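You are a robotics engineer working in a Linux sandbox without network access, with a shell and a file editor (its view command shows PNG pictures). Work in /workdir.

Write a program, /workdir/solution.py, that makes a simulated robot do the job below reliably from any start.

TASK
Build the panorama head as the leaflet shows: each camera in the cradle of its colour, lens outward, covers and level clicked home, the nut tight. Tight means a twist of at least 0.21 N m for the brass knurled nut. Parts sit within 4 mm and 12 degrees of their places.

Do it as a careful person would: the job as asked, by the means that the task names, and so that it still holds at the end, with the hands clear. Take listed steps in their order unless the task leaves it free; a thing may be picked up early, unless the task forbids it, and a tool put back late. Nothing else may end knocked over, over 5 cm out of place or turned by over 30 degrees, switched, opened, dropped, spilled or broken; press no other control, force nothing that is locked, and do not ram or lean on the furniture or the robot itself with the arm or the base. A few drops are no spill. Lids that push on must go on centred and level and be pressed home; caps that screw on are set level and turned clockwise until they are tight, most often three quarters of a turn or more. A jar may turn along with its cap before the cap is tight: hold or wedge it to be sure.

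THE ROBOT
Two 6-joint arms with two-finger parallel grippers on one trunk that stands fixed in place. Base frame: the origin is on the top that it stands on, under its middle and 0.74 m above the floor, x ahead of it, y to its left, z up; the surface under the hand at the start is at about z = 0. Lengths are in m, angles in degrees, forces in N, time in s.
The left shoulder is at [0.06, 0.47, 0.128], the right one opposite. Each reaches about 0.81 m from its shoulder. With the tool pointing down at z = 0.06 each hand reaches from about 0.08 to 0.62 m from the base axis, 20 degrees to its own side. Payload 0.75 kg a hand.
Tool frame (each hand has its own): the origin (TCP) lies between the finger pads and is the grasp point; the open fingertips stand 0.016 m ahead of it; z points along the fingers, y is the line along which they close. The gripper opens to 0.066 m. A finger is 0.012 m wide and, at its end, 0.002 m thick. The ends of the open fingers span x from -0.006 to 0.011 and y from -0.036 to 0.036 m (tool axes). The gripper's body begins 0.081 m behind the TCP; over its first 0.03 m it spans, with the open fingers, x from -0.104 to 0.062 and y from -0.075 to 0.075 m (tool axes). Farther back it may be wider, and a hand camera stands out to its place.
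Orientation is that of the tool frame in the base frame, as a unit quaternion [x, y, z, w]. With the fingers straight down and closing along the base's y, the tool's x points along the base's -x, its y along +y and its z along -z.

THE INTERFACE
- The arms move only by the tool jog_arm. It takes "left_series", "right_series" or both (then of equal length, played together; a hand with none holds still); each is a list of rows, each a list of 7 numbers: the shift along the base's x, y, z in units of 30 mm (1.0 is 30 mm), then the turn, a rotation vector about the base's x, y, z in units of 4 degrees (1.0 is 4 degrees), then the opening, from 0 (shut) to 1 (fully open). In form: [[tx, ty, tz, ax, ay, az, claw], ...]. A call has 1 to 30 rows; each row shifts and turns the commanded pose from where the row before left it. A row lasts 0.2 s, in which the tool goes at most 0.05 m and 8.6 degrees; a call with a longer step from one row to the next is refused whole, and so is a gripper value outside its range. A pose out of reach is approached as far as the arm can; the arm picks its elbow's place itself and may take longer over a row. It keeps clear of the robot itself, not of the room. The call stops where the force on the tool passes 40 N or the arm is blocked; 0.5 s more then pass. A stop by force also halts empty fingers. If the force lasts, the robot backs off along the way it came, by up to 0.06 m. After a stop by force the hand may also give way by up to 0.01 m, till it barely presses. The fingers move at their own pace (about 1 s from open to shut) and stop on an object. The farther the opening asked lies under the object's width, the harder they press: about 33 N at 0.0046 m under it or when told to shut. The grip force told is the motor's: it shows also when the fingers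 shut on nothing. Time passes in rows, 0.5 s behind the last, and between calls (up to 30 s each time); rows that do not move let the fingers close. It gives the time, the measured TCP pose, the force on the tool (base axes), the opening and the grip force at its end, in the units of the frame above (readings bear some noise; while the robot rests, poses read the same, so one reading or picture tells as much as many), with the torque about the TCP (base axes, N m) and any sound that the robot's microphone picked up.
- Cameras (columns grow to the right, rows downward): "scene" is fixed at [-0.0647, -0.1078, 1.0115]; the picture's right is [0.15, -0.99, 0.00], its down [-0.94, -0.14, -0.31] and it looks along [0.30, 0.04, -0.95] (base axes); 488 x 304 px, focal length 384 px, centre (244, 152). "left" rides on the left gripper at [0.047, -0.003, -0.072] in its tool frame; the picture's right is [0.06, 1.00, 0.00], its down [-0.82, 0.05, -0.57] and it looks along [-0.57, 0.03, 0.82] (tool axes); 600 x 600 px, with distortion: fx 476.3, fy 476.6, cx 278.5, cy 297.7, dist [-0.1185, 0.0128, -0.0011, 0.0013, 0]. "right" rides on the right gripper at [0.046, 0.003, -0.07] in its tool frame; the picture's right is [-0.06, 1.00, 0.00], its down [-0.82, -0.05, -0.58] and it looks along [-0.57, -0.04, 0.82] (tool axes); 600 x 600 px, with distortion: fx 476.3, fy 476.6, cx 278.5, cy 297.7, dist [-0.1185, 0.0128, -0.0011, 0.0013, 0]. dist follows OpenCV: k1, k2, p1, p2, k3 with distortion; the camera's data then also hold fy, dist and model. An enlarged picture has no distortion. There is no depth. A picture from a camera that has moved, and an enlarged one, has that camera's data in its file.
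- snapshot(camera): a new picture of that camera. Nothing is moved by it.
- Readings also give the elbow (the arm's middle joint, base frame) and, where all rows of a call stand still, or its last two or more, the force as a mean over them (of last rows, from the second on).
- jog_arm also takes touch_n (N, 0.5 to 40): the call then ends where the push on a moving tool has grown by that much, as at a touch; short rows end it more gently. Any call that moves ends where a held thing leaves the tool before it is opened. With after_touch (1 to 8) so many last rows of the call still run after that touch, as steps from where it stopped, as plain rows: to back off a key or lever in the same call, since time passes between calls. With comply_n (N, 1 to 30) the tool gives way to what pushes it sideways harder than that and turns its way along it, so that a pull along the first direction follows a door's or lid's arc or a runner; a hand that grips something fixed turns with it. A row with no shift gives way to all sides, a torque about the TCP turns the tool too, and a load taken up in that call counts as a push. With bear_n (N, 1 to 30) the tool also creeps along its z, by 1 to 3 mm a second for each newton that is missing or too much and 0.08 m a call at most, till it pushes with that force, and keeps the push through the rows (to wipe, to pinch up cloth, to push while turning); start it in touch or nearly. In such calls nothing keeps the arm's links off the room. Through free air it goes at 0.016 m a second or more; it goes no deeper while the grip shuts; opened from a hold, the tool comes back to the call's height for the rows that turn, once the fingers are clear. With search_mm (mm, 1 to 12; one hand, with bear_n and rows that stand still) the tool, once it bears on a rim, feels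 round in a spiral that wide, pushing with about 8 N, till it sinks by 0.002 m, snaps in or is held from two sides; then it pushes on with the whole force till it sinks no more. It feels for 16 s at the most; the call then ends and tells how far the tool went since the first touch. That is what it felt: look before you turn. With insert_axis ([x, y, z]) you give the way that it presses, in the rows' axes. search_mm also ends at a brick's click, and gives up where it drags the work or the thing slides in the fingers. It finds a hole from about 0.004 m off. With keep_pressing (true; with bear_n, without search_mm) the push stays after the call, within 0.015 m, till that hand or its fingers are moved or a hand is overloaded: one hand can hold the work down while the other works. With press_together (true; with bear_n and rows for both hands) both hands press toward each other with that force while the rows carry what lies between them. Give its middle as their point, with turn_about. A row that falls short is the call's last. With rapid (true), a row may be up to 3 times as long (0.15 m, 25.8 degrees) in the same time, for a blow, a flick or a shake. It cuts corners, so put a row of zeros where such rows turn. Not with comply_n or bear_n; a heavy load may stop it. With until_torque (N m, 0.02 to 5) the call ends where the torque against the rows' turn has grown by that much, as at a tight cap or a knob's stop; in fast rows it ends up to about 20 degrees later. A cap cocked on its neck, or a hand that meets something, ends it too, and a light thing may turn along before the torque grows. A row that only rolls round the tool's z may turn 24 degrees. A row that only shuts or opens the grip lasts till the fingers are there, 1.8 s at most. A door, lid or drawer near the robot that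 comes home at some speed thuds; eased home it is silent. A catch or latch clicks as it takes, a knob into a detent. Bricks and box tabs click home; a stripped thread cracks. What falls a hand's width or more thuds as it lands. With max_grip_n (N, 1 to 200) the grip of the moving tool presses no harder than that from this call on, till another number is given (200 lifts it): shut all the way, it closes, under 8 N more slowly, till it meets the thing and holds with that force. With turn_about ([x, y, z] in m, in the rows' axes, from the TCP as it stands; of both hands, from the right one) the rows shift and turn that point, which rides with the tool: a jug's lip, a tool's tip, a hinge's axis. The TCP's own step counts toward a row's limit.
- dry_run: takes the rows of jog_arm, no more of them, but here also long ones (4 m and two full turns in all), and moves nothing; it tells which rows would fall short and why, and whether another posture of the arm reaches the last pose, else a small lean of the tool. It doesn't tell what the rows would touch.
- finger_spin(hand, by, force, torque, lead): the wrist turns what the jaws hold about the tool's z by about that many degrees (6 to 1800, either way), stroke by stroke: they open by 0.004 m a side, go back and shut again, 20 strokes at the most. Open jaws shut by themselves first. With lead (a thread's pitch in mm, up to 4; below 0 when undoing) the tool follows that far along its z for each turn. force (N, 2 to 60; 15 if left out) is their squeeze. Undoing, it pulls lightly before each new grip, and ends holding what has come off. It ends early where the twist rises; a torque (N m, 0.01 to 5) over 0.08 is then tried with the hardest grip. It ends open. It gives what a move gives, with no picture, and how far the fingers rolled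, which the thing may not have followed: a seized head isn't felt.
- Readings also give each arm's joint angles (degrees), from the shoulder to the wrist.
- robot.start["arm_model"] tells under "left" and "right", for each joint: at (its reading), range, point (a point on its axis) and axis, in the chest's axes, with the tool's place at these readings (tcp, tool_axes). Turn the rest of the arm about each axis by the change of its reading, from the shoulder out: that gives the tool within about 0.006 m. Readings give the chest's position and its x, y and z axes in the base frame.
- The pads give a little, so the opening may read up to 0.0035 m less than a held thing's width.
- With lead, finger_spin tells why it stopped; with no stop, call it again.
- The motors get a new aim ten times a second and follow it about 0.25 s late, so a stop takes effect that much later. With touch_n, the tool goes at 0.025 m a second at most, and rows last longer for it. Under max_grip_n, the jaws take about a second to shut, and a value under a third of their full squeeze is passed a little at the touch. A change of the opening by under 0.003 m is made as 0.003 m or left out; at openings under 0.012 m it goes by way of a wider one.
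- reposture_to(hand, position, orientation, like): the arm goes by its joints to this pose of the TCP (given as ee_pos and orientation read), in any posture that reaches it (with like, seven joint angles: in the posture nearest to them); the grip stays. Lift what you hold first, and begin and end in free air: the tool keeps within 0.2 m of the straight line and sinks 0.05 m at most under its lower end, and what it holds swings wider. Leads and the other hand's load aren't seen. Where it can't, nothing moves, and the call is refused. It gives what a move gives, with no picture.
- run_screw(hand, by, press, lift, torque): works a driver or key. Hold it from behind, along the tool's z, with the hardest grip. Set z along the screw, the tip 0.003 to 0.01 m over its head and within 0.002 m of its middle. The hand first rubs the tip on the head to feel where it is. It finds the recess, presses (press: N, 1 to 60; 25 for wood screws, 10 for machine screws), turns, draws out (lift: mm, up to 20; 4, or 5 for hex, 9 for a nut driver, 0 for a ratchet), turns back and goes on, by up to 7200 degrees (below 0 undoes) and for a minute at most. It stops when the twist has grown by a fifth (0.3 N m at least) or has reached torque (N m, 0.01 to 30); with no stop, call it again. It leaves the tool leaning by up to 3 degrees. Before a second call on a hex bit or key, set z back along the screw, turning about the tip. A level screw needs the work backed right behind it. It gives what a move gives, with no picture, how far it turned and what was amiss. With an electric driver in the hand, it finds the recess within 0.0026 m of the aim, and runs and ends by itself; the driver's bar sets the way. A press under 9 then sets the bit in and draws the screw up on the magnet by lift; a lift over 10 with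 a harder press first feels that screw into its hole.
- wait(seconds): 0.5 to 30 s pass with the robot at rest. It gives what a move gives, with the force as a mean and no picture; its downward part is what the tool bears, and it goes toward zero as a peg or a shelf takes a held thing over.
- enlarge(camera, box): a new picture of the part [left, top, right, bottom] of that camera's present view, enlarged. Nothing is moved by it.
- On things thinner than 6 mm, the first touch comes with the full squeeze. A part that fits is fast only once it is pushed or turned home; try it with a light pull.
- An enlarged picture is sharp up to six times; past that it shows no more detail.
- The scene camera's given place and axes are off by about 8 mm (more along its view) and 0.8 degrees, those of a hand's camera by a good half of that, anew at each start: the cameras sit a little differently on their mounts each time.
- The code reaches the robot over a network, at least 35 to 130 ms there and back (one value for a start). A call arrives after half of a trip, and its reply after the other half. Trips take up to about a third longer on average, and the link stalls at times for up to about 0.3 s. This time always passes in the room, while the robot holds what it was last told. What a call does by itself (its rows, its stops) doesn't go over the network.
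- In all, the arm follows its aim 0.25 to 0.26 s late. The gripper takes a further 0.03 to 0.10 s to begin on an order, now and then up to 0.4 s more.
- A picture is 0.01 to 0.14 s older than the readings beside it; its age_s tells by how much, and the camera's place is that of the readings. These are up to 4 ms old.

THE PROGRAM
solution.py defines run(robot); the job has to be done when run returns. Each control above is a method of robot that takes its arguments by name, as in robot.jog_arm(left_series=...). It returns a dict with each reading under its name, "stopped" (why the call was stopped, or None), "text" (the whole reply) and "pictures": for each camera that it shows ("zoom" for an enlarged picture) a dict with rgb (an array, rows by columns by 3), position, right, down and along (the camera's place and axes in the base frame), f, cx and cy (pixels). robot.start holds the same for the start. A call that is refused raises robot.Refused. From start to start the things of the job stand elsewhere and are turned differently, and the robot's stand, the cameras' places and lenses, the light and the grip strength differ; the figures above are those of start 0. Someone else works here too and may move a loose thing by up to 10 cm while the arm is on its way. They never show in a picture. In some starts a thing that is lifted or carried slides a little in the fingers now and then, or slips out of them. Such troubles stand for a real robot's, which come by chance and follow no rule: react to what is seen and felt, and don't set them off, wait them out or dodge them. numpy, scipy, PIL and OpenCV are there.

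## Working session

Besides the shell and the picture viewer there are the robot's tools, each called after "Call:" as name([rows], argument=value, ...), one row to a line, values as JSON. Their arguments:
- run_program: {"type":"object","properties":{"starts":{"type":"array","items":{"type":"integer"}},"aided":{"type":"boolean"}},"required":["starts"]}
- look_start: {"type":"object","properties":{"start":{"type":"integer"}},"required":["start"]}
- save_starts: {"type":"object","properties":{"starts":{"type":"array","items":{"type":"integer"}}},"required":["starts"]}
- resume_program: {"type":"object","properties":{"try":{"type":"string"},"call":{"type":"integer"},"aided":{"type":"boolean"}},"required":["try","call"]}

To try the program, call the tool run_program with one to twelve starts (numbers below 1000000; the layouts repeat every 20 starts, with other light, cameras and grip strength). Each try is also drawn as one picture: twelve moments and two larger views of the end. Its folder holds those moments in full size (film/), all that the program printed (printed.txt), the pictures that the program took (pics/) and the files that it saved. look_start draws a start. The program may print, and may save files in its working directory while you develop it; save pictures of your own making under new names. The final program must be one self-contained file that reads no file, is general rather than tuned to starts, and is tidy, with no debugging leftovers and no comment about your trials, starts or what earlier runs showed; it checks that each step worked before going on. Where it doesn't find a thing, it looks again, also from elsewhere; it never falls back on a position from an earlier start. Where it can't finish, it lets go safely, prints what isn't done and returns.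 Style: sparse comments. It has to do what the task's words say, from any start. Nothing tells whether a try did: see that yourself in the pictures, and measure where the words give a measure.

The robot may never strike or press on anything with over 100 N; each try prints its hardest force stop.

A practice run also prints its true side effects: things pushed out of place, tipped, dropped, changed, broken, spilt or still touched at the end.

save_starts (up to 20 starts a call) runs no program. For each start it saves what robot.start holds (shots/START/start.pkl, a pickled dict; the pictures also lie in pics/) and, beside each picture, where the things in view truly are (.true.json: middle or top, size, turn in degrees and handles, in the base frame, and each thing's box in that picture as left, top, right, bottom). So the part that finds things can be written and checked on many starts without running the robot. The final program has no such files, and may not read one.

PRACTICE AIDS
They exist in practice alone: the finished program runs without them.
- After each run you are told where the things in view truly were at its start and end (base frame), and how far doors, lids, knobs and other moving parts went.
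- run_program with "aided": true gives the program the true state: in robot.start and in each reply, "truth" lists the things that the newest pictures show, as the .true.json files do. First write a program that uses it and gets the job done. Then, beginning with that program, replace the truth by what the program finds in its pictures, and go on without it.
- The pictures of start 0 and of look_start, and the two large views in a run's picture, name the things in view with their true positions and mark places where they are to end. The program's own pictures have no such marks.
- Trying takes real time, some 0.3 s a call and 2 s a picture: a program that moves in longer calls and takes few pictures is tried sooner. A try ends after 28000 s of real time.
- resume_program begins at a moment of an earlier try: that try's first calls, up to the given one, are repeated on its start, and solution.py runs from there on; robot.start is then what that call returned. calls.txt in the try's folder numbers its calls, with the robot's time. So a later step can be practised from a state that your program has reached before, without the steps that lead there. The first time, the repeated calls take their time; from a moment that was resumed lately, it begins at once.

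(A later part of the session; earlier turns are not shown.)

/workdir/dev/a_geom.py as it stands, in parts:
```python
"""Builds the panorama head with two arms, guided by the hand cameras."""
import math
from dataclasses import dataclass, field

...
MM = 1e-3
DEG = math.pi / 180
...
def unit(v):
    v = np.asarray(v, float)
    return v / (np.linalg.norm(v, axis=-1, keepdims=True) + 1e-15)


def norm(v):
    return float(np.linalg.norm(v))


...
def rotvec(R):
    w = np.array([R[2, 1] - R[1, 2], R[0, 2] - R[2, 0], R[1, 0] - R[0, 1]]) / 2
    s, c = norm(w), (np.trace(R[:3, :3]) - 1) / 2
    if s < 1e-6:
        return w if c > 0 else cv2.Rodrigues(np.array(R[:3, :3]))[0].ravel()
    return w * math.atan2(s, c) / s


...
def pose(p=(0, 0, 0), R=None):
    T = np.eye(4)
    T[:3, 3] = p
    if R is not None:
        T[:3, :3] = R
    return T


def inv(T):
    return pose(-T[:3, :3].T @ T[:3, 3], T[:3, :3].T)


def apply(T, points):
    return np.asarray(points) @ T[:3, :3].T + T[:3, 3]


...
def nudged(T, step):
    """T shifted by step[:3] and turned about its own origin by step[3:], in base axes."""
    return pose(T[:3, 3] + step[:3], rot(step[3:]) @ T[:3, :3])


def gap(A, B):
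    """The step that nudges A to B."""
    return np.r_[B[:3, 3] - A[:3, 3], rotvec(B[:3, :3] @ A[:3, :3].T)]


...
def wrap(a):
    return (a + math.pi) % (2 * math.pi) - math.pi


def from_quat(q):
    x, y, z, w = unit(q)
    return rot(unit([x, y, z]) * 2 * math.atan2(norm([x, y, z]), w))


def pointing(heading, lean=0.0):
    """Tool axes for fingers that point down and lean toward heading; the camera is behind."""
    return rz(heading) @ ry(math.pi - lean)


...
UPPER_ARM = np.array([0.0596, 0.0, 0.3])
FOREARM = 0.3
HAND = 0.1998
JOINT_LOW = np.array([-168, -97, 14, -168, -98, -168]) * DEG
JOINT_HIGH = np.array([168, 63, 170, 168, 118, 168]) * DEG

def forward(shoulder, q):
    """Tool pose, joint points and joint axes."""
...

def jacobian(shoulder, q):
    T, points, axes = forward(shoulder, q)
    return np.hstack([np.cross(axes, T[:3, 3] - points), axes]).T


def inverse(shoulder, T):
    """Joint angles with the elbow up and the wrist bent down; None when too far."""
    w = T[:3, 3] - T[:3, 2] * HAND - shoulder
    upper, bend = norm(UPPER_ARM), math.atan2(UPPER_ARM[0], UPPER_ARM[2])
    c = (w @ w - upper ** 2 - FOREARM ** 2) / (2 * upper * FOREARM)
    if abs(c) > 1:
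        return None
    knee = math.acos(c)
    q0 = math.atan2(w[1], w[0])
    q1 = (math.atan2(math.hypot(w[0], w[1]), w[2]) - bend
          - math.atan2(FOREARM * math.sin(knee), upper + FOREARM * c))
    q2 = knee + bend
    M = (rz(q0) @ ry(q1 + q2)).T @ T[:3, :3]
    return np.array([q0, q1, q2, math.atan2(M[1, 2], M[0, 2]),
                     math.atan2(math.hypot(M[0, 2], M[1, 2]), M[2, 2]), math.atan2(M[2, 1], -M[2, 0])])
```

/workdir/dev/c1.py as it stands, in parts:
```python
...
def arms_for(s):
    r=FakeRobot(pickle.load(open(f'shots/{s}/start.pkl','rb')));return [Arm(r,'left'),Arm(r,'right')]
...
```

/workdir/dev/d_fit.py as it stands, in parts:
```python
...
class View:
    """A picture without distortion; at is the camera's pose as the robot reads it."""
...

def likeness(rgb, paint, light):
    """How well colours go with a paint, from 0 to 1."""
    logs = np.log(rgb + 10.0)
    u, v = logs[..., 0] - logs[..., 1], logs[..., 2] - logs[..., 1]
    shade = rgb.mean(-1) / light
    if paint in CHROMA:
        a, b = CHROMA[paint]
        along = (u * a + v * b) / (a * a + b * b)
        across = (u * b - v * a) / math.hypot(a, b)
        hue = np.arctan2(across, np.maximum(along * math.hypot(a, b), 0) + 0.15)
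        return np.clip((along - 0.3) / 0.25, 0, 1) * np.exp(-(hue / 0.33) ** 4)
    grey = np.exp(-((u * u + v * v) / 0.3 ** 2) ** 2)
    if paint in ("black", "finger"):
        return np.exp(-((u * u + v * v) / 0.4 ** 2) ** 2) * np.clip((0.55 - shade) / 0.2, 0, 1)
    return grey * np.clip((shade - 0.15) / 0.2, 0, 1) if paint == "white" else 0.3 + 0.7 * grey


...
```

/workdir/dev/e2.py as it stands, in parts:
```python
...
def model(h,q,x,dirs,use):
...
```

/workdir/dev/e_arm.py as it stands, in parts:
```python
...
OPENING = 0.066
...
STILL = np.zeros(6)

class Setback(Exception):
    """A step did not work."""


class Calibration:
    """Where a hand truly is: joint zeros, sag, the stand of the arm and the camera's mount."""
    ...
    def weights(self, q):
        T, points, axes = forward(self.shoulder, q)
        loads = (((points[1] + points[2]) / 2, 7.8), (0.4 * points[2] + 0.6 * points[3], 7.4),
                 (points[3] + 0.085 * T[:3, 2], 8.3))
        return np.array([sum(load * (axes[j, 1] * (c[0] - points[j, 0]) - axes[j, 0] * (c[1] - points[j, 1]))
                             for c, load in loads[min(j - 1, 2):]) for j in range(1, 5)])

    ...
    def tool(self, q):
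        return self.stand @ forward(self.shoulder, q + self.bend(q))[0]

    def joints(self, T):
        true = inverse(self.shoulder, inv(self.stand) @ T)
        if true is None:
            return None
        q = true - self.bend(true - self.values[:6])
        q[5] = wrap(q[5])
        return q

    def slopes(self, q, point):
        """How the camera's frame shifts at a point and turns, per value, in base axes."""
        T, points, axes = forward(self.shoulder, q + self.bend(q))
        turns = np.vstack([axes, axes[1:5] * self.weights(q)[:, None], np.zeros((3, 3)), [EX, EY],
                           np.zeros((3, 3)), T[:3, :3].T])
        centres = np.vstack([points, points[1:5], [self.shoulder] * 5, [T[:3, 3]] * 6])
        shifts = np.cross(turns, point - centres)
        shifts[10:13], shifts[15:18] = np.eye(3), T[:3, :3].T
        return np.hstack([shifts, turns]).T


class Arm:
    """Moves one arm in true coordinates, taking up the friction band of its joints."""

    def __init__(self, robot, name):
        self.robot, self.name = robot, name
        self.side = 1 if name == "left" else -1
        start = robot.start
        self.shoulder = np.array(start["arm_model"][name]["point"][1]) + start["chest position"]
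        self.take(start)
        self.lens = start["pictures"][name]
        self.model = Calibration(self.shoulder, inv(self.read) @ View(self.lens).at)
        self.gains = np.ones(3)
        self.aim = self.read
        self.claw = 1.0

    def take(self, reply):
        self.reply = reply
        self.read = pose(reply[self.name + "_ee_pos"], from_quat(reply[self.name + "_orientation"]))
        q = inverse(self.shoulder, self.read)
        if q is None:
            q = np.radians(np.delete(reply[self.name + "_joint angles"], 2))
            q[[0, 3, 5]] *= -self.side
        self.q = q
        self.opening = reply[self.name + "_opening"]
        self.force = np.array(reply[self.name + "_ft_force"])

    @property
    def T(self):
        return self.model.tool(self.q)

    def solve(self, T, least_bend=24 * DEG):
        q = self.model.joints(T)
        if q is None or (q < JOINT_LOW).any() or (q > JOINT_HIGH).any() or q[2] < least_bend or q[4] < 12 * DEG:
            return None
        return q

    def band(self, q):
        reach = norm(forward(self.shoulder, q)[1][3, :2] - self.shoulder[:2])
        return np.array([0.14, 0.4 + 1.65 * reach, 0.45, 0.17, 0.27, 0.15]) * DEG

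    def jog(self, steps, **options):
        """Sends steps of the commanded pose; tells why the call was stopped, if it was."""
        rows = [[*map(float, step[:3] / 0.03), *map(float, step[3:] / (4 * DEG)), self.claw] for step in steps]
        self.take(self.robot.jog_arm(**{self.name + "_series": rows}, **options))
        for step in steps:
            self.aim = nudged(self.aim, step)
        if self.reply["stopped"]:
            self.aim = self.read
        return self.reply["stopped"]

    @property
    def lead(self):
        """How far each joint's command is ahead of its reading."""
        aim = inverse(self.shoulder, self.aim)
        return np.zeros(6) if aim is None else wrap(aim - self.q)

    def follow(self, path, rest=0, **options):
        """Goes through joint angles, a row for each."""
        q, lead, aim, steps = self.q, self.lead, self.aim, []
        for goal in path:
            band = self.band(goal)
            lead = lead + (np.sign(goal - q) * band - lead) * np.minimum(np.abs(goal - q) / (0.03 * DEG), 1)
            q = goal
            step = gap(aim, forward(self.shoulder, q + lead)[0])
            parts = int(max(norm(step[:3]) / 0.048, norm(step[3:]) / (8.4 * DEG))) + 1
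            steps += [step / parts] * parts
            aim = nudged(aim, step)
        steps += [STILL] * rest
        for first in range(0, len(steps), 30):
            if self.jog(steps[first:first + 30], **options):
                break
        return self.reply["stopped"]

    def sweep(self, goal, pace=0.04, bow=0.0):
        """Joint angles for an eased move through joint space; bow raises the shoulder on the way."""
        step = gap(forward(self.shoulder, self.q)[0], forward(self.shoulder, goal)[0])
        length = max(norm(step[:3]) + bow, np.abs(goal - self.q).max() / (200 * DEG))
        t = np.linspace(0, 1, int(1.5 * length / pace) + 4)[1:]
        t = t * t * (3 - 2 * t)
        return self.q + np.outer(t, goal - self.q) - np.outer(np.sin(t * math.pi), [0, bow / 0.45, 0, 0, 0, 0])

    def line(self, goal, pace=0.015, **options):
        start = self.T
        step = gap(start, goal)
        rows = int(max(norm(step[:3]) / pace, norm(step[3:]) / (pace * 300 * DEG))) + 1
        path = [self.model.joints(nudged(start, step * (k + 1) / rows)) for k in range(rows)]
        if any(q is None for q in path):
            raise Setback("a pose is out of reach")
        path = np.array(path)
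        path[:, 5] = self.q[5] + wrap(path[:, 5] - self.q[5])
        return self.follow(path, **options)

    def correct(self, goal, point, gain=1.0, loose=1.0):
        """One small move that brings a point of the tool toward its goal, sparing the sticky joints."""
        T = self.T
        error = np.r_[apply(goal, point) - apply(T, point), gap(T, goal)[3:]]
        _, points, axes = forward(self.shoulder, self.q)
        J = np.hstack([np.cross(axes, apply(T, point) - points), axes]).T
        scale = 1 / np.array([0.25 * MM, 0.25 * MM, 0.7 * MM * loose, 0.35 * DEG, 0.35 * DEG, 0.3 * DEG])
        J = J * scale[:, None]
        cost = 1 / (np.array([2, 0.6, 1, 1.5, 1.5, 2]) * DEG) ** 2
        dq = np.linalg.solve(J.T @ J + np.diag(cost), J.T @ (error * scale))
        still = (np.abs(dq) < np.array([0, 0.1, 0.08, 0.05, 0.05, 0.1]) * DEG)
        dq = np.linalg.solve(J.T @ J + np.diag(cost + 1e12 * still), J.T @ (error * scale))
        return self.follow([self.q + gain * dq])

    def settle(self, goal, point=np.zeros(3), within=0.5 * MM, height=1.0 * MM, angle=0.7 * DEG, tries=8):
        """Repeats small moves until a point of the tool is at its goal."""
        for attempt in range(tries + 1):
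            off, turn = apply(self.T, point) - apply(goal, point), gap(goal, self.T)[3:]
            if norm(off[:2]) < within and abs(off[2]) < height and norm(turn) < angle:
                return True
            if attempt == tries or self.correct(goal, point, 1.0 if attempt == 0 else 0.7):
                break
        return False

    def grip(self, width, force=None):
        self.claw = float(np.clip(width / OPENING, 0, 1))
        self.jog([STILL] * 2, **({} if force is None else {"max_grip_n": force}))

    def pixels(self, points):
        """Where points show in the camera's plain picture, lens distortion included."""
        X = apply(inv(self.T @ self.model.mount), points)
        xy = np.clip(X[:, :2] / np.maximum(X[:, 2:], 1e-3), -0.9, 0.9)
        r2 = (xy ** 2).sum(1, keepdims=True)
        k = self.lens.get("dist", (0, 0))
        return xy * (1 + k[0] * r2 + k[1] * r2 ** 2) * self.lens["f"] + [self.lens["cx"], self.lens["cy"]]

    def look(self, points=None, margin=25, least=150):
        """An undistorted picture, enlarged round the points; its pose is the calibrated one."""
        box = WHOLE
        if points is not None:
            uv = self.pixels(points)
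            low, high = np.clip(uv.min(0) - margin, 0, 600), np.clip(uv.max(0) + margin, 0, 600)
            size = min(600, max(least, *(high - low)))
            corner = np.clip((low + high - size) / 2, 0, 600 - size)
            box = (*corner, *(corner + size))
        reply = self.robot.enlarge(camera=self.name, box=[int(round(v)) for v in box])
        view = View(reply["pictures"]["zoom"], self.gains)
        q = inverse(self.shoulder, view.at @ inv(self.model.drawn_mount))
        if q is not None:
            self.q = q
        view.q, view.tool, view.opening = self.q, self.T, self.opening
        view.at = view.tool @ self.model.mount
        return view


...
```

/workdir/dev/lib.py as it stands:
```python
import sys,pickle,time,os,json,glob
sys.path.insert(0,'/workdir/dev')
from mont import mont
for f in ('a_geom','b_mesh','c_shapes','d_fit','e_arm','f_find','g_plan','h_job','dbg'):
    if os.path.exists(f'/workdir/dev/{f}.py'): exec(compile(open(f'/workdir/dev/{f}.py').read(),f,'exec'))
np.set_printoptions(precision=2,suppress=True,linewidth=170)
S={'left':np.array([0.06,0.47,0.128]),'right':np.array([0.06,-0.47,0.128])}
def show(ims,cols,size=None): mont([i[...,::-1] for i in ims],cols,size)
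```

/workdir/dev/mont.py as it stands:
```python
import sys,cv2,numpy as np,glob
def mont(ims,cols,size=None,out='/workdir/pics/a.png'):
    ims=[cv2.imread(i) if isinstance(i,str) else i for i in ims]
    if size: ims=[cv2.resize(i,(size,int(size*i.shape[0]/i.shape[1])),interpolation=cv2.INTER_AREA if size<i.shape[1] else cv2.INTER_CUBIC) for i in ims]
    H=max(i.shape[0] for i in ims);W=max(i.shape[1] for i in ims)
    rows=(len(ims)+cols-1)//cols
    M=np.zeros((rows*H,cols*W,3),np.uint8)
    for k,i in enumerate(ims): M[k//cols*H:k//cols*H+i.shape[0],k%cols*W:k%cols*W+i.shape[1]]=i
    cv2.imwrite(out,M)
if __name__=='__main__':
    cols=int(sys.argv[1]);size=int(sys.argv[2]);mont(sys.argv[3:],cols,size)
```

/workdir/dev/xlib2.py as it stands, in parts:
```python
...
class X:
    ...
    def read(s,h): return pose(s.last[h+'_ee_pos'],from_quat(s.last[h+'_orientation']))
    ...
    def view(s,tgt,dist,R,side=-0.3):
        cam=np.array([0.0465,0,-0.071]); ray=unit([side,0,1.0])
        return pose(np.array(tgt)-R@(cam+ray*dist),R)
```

```bash
cd /workdir; cat > dev/m3.py <<'E'
from lib import *
for run in ('013_start3','013_start27'):
  O=pickle.load(open(f'runs/{run}/log.pkl','rb'))['out']
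  for arm in ('left','right'):
    o=[x for x in O if x[0]==arm];d=np.array([x[2] for x in o]);n=np.array([x[3] for x in o]);lead=np.array([x[5] for x in o])/DEG;w=np.array([x[6] for x in o]);band=np.array([x[7] for x in o])/DEG
    creep=np.array([x[8]-x[4] for x in o])/DEG*np.sign(d);print(run,arm,'creep',creep.mean(0),creep.std(0))
    for j in range(6):
        s=np.sign(d[:,j]);tau=w[:,j-1] if 1<=j<=4 else 0*s
        X=np.c_[np.ones(len(s)),tau,s,s*abs(tau)];c=np.linalg.solve(X.T@X+np.diag([0,.3,0,.3]),X.T@lead[:,j]);r=lead[:,j]-X@c
        print('   j',j,'const,tau,sign,sign*tau',c,'res %.2f'%r.std(),'tau %.1f..%.1f'%(tau.min(),tau.max()),'mean band %.2f'%band[:,j].mean(),'by n',[round((r*s)[n==k].mean(),2).item() for k in (1,3,6)])
E
python dev/m3.py
```

```text
013_start3 left creep [0.03 0.07 0.11 0.05 0.1  0.02] [0.04 0.09 0.11 0.07 0.14 0.1 ]
   j 0 const,tau,sign,sign*tau [0.11 0.   0.19 0.  ] res 0.15 tau 0.0..0.0 mean band 0.14 by n [0.03, 0.0, -0.06]
   j 1 const,tau,sign,sign*tau [-0.07 -0.17  0.62  0.04] res 0.23 tau 1.4..9.0 mean band 1.12 by n [0.03, -0.05, 0.05]
   j 2 const,tau,sign,sign*tau [-2.67  0.65  2.07 -0.46] res 0.38 tau 3.1..3.8 mean band 0.45 by n [0.03, 0.0, -0.07]
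   j 3 const,tau,sign,sign*tau [-0.04 -0.35  0.2  -0.09] res 0.12 tau -0.2..0.3 mean band 0.17 by n [0.04, -0.04, -0.01]
   j 4 const,tau,sign,sign*tau [ 0.02 -0.49  0.24  0.2 ] res 0.27 tau -0.3..0.0 mean band 0.27 by n [-0.02, 0.06, -0.08]
   j 5 const,tau,sign,sign*tau [0.11 0.   0.2  0.  ] res 0.19 tau -0.0..-0.0 mean band 0.15 by n [0.01, 0.01, -0.05]
013_start3 right creep [0.05 0.05 0.12 0.04 0.05 0.01] [0.07 0.06 0.07 0.13 0.07 0.13]
   j 0 const,tau,sign,sign*tau [-0.07  0.    0.16  0.  ] res 0.13 tau 0.0..0.0 mean band 0.14 by n [0.05, -0.04, -0.01]
   j 1 const,tau,sign,sign*tau [-0.33 -0.11  0.57  0.07] res 0.17 tau 2.5..7.9 mean band 1.05 by n [-0.0, -0.02, 0.04]
   j 2 const,tau,sign,sign*tau [-0.6   0.04  0.6  -0.03] res 0.16 tau 3.3..3.9 mean band 0.45 by n [0.04, -0.03, -0.02]
   j 3 const,tau,sign,sign*tau [ 0.05 -0.5   0.22  0.03] res 0.17 tau -0.3..0.1 mean band 0.17 by n [0.03, -0.01, -0.03]
   j 4 const,tau,sign,sign*tau [ 0.07 -0.11  0.18  0.26] res 0.17 tau -0.4..0.3 mean band 0.27 by n [0.04, 0.0, -0.09]
   j 5 const,tau,sign,sign*tau [0.03 0.   0.23 0.  ] res 0.22 tau 0.0..0.0 mean band 0.15 by n [0.04, -0.03, -0.02]
013_start27 left creep [0.05 0.05 0.1  0.07 0.09 0.05] [0.06 0.1  0.13 0.09 0.12 0.09]
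   j 0 const,tau,sign,sign*tau [0.   0.   0.21 0.  ] res 0.16 tau 0.0..0.0 mean band 0.14 by n [-0.01, 0.01, -0.02]
   j 1 const,tau,sign,sign*tau [-0.35 -0.1   0.56  0.07] res 0.25 tau 1.5..9.0 mean band 1.12 by n [0.1, -0.04, -0.13]
   j 2 const,tau,sign,sign*tau [ 0.97 -0.37  0.91 -0.12] res 0.35 tau 3.1..3.8 mean band 0.45 by n [0.05, 0.08, -0.25]
   j 3 const,tau,sign,sign*tau [-0.06 -0.41  0.23 -0.13] res 0.11 tau -0.2..0.3 mean band 0.17 by n [0.03, -0.01, -0.04]
   j 4 const,tau,sign,sign*tau [ 0.01  0.44  0.24 -0.07] res 0.25 tau -0.3..0.0 mean band 0.27 by n [0.03, 0.04, -0.15]
   j 5 const,tau,sign,sign*tau [0.01 0.   0.22 0.  ] res 0.17 tau -0.0..-0.0 mean band 0.15 by n [-0.0, -0.01, 0.02]
013_start27 right creep [0.07 0.05 0.09 0.06 0.07 0.04] [0.05 0.06 0.08 0.1  0.11 0.12]
   j 0 const,tau,sign,sign*tau [0.04 0.   0.21 0.  ] res 0.15 tau 0.0..0.0 mean band 0.14 by n [-0.01, 0.0, 0.01]
   j 1 const,tau,sign,sign*tau [-0.11 -0.16  0.52  0.07] res 0.20 tau 2.5..8.0 mean band 1.05 by n [0.03, -0.05, 0.04]
   j 2 const,tau,sign,sign*tau [ 0.05 -0.12  0.32  0.02] res 0.23 tau 3.4..3.9 mean band 0.45 by n [0.07, -0.03, -0.09]
   j 3 const,tau,sign,sign*tau [-0.04 -0.47  0.16  0.29] res 0.14 tau -0.3..0.1 mean band 0.17 by n [-0.02, 0.05, -0.05]
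   j 4 const,tau,sign,sign*tau [ 0.04 -0.49  0.27  0.14] res 0.22 tau -0.4..0.3 mean band 0.27 by n [0.04, -0.03, -0.03]
   j 5 const,tau,sign,sign*tau [0.09 0.   0.28 0.  ] res 0.23 tau 0.0..0.0 mean band 0.15 by n [-0.03, 0.06, -0.06]
```

```bash
cd /workdir
python - <<'E'
s=open('/workdir/dev/a_geom.py').read()
a=s.index('def inverse(')
s=s[:a]+'''def inverse(shoulder, T):
    """Joint angles, elbow up and wrist bent down, for one pose or a stack; nan when too far."""
    w = T[..., :3, 3] - T[..., :3, 2] * HAND - shoulder
    upper, bend = norm(UPPER_ARM), math.atan2(UPPER_ARM[0], UPPER_ARM[2])
    c = ((w * w).sum(-1) - upper ** 2 - FOREARM ** 2) / (2 * upper * FOREARM)
    knee = np.arccos(np.where(np.abs(c) <= 1, c, np.nan))
    q0 = np.arctan2(w[..., 1], w[..., 0])
    q1 = (np.arctan2(np.hypot(w[..., 0], w[..., 1]), w[..., 2]) - bend
          - np.arctan2(FOREARM * np.sin(knee), upper + FOREARM * c))
    q2 = knee + bend
    s0, c0, s1, c1 = np.sin(q0), np.cos(q0), np.sin(q1 + q2), np.cos(q1 + q2)
    forearm = np.array([[c0 * c1, s0 * c1, -s1], [-s0, c0, 0 * c0], [c0 * s1, s0 * s1, c1]])
    M = np.einsum("ij...,...jk->ik...", forearm, T[..., :3, :3])
    return np.stack([q0, q1, q2, np.arctan2(M[1, 2], M[0, 2]), np.arctan2(np.hypot(M[0, 2], M[1, 2]), M[2, 2]),
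                     np.arctan2(M[2, 1], -M[2, 0])], -1)
'''
a=s.index('def jacobian(');b=s.index('def inverse(')
s=s[:a]+s[b:]
s=s.replace('''def pointing(''','''def to_quat(R):
    v = rotvec(R)
    return [*map(float, unit(v) * math.sin(norm(v) / 2)), math.cos(norm(v) / 2)]


def pointing(''')
s=s.replace("import math\n","import itertools\nimport math\n").replace("from dataclasses import dataclass, field","from dataclasses import dataclass")
s=s.replace("JOINT_LOW = np.array([-168, -97, 14, -168, -98, -168]) * DEG\nJOINT_HIGH = np.array([168, 63, 170, 168, 118, 168]) * DEG","JOINT_LOW = np.array([-150, -80, 27, -120, 18, -163]) * DEG\nJOINT_HIGH = np.array([150, 64, 160, 120, 116, 163]) * DEG")
open('/workdir/dev/a_geom.py','w').write(s)

s=open('/workdir/dev/e_arm.py').read()
a=s.index('    def joints(self, T):');b=s.index('    def slopes(')
s=s[:a]+'''    def joints(self, T):
        true = inverse(self.shoulder, inv(self.stand) @ T)
        return wrap(true - self.bend(true - self.values[:6]))

    def rough_joints(self, poses):
        return wrap(inverse(self.shoulder, inv(self.stand) @ poses) - self.bend(np.radians([0, 20, 70, 0, 90, 0])))

'''+s[b:]
a=s.index('class Arm:');b=s.index('    def pixels(self')
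s=s[:a]+'''class Arm:
    """Moves one arm in true coordinates, making up for the sag and friction of its joints."""

    GIVE = np.array([0.165, 0.165, 0.12, 0.45, 0.4, 0.4]) * DEG
    JERK = np.array([0.15, 0.2, 0.2, 0.11, 0.13, 0.2]) * DEG

    def __init__(self, robot, name):
        self.robot, self.name = robot, name
        self.side = 1 if name == "left" else -1
        start = robot.start
        self.shoulder = np.array(start["arm_model"][name]["point"][1]) + start["chest position"]
        self.take(start)
        self.lens = start["pictures"][name]
        self.model = Calibration(self.shoulder, inv(self.read) @ View(self.lens).at)
        self.gains = white_balance(self.lens["rgb"])
        self.aim, self.bias, self.claw = self.read, np.zeros(6), 1.0
        self.sounds = ""

    def take(self, reply):
        self.stopped = reply.get("stopped")
        self.read = pose(reply[self.name + "_ee_pos"], from_quat(reply[self.name + "_orientation"]))
        self.q = inverse(self.shoulder, self.read)
        if np.isnan(self.q).any():
            self.q = np.radians(np.delete(reply[self.name + "_joint angles"], 2))
            self.q[[0, 3, 5]] *= -self.side
        self.opening = reply[self.name + "_opening"]
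        self.force = np.array(reply.get(self.name + "_mean force", reply[self.name + "_ft_force"]))
        self.moment = np.array(reply[self.name + "_moment"])
        self.text = reply.get("text", "")

    @property
    def T(self):
        return self.model.tool(self.q)

    def solve(self, T):
        q = self.model.joints(T)
        return q if ((q > JOINT_LOW - 3 * DEG) & (q < JOINT_HIGH + 3 * DEG)).all() else None

    def jacobian(self, q, point):
        T, points, axes = forward(self.shoulder, q + self.model.bend(q))
        return np.hstack([np.cross(axes, apply(T, point) - points), axes]).T

    def friction(self, q):
        """The middle and the half width of the band in which a joint's command leads it at rest."""
        load = np.r_[0, self.model.weights(q), 0]
        return (self.bias - self.GIVE * load,
                np.array([0.19, 0.55 + 0.065 * abs(load[1]), 0.5, 0.2, 0.24, 0.22]) * DEG)

    @property
    def slack(self):
        return np.nan_to_num(wrap(inverse(self.shoulder, self.aim) - self.q) - self.friction(self.q)[0])

    def reposture(self, q):
        """Goes there by the joints, which also makes the commanded pose known."""
        T = forward(self.shoulder, q + self.friction(q)[0] - self.bias)[0]
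        like = np.insert(np.degrees(q) * [-self.side, 1, 1, -self.side, 1, -self.side], 2, 0)
        self.take(self.robot.reposture_to(hand=self.name, position=T[:3, 3].tolist(), orientation=to_quat(T),
                                          like=like.tolist()))
        self.aim, self.bias = self.read if self.stopped else T, np.zeros(6)

    def jog(self, steps, **options):
        """Sends steps of the commanded pose; tells why the call was stopped, if it was."""
        for first in range(0, len(steps), 30):
            some = steps[first:first + 30]
            rows = [[*map(float, step[:3] / 0.03), *map(float, step[3:] / (4 * DEG)), self.claw] for step in some]
            self.take(self.robot.jog_arm(**{self.name + "_series": rows}, **options))
            self.sounds += self.text
            for step in some:
                self.aim = nudged(self.aim, step)
            if self.stopped:
                self.aim, self.bias = self.read, np.zeros(6)
                break
        return self.stopped

    def command(self, aims, rest=0, **options):
        aim, steps = self.aim, []
        for q in aims:
            step = gap(aim, forward(self.shoulder, q)[0])
            parts = int(max(norm(step[:3]) / 0.048, norm(step[3:]) / (8.4 * DEG))) + 1
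            steps += [step / parts] * parts
            aim = nudged(aim, step)
        return self.jog(steps + [STILL] * rest, **options)

    def follow(self, path, fine=False, touching=False, rest=0, **options):
        """Goes through joint angles, a row for each. Fine moves add to the lead that a joint has."""
        q, slack, aims = self.q, self.slack, []
        for goal in path:
            middle, band = self.friction(goal)
            way = np.sign(goal - q)
            wanted = way * (np.maximum(0.75 * band, way * slack) if fine else band)
            slack = slack + (wanted - slack) * np.minimum(np.abs(goal - q) / (0.02 * DEG), 1)
            q = goal
            aims.append(q + middle + slack)
        if not self.command(aims, rest, **options) and not touching:
            miss = self.slack - slack
            self.bias = self.bias + miss - np.clip(miss, -0.6 * DEG, 0.6 * DEG)
        return self.stopped

    def path_to(self, goal, pace=0.012):
        start = self.T
        step = gap(start, goal)
        rows = int(max(norm(step[:3]) / pace, norm(step[3:]) / (pace * 300 * DEG)) * 1.4) + 1
        path = np.array([self.model.joints(nudged(start, step * t)) for t in eased(rows)])
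        if not (path[:, 2] > 20 * DEG).all() or np.abs(path[:, 4:] / [122, 173]).max() > DEG:
            raise Setback("a pose is out of reach")
        return path

    def line(self, goal, pace=0.012, **options):
        return self.follow(self.path_to(goal, pace), **options)

    def at_height(self, q, point, z):
        """The joint angles with the shoulder alone turned so that a point of the tool is at that height."""
        q = q.copy()
        for _ in range(3):
            q[1] += (z - apply(self.model.tool(q), point)[2]) / min(self.jacobian(q, point)[2, 1], -0.1)
        return q

    def settle(self, goal, point, within=0.8 * MM, height=1.0 * MM, angle=1.2 * DEG, tries=7, ahead=False):
        """Small moves of few joints bring a point of the tool to its goal; with ahead, the shoulder is left to do."""
        target = apply(goal, point)
        scale = 1 / np.array([within, within, height, angle, angle, angle])
        joints = [0, 2, 3, 4, 5] if ahead else range(6)
        for attempt in range(tries + 1):
            q = self.at_height(self.q, point, target[2]) if ahead else self.q
            T = self.model.tool(q)
            error = np.r_[target - apply(T, point), gap(T, goal)[3:]] * scale
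            worst = max(norm(error[:2]), abs(error[2]), norm(error[3:]))
            if worst < 1 or attempt == tries:
                break
            J = self.jacobian(q, point) * scale[:, None]
            if ahead:
                J = J - np.outer(J[:, 1], J[2] / J[2, 1])
            best = (np.inf, None)
            for count in range(1, len(joints) + 1):
                for used in map(list, itertools.combinations(joints, count)):
                    part = J[:, used]
                    move = np.linalg.solve(part.T @ part + np.eye(count) / (3 * DEG) ** 2, part.T @ error)
                    left = norm(error - part @ move) ** 2 + norm(part * self.JERK[used]) ** 2
                    if left < best[0]:
                        best = (left, np.eye(6)[:, used] @ move)
            if self.follow([self.q + 0.8 * best[1]], fine=True, rest=1):
                return np.inf
        return worst

    def bear(self, force, point, rows=3):
        """Commands the joints so that a point of the tool, held where it is, pushes with that force."""
        middle, band = self.friction(self.q)
        torque = self.jacobian(self.q, point)[:3].T @ force
        wanted = self.GIVE * torque + band * np.clip(torque / [2, 2, 2, 0.5, 0.5, 0.5], -1, 1)
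        return self.command(np.linspace(self.slack, wanted, rows + 1)[1:] + self.q + middle, rest=2)

    def grip(self, width, force=None):
        self.claw = float(np.clip(width / OPENING, 0, 1))
        self.jog([STILL] * 2, **({} if force is None else {"max_grip_n": force}))

'''+s[b:]
s=s.replace('''        if q is not None:
            self.q = q
        view.q''','''        if not np.isnan(q).any():
            self.q = q
        view.q''')
s=s.replace('''class Setback(''','''def eased(rows):
    t = np.linspace(0, 1, rows + 1)[1:]
    return t * t * (3 - 2 * t)


class Setback(''')
open('/workdir/dev/e_arm.py','w').write(s)
s=open('/workdir/dev/d_fit.py').read()
s=s.replace('''def likeness(''','''def white_balance(rgb):
    """Gains that make the table grey."""
    pixels = rgb[::4, ::4].reshape(-1, 3) + 1.0
    chroma = np.log(pixels[:, ::2] / pixels[:, 1:2])
    pale = (np.abs(chroma).max(1) < 0.25) & (pixels[:, 1] > 0.6 * np.percentile(pixels[:, 1], 85))
    u, v = np.percentile(chroma[pale], 55, axis=0) if pale.sum() > 200 else (0, 0)
    return np.exp([-u, 0, -v])


def likeness(''')
open('/workdir/dev/d_fit.py','w').write(s)
E
cat > dev/k2.py <<'E'
from lib import *
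from c1 import arms_for
for s in range(0,20,2):
    a=arms_for(s);print(s,a[0].gains,a[1].gains,end=' | ')
q=np.radians([-30,20,60,10,90,40]);T=a[0].model.tool(q);t=time.time()
for i in range(100): r=a[0].model.joints(T)
print((time.time()-t)*10,'ms',r/DEG,a[0].model.rough_joints(np.array([[T,T]])).shape)
E
python dev/k2.py; grep -i leaflet all_truth.txt | head -20; python - <<'E'
import json,glob
for s in (0,7,18):
  for f in glob.glob(f'/workdir/shots/{s}/pics/*.true.json'):
    d=json.load(open(f));d=d if isinstance(d,list) else d.get('things',d)
    for t in d:
        if 'leaflet' in t['name']: print(s,t)
E
```

```text
0 [1.05 1.   1.02] [1.06 1.   1.04] | 2 [1.05 1.   1.05] [1.02 1.   1.08] | 4 [1.02 1.   1.03] [1.02 1.   1.01] | 6 [1.   1.   1.04] [1.03 1.   1.06] | 8 [0.99 1.   1.07] [0.97 1.   1.1 ] | 10 [1.02 1.   1.08] [1.02 1.   1.07] | 12 [0.99 1.   1.05] [1.01 1.   1.04] | 14 [1.   1.   1.09] [1.02 1.   1.08] | 16 [1.06 1.   0.99] [1.06 1.   1.01] | 18 [1.05 1.   1.05] [1.04 1.   1.08] | 0.09886980056762695 ms [-30.  20.  60.  10.  90.  40.] (1, 2, 6)
   panorama head leaflet      [0.597, 0.003, 0.133] [0.42, 0.193, 0.265] -89.0 0 [0.0, 0.265] 
   panorama head leaflet      [0.651, 0.013, 0.133] [0.42, 0.193, 0.265] -90.0 0 [0.0, 0.265] 
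   panorama head leaflet      [0.637, -0.067, 0.133] [0.42, 0.193, 0.265] -90.0 0 [0.0, 0.265] 
   panorama head leaflet      [0.589, -0.064, 0.133] [0.42, 0.193, 0.265] -94.0 0 [0.0, 0.265] 
7 {'name': 'panorama head leaflet', 'centre': [0.651, 0.013, 0.133], 'size': [0.42, 0.193, 0.265], 'yaw': -90.0, 'tilt': 0, 'foot_top_z': [0.0, 0.265], 'box': [231, 0, 376, 115]}
7 {'name': 'panorama head leaflet', 'centre': [0.651, 0.013, 0.133], 'size': [0.42, 0.193, 0.265], 'yaw': -90.0, 'tilt': 0, 'foot_top_z': [0.0, 0.265], 'box': [130, 342, 619, 632]}
7 {'name': 'panorama head leaflet', 'centre': [0.651, 0.013, 0.133], 'size': [0.42, 0.193, 0.265], 'yaw': -90.0, 'tilt': 0, 'foot_top_z': [0.0, 0.265], 'box': [-60, 330, 365, 635]}
```

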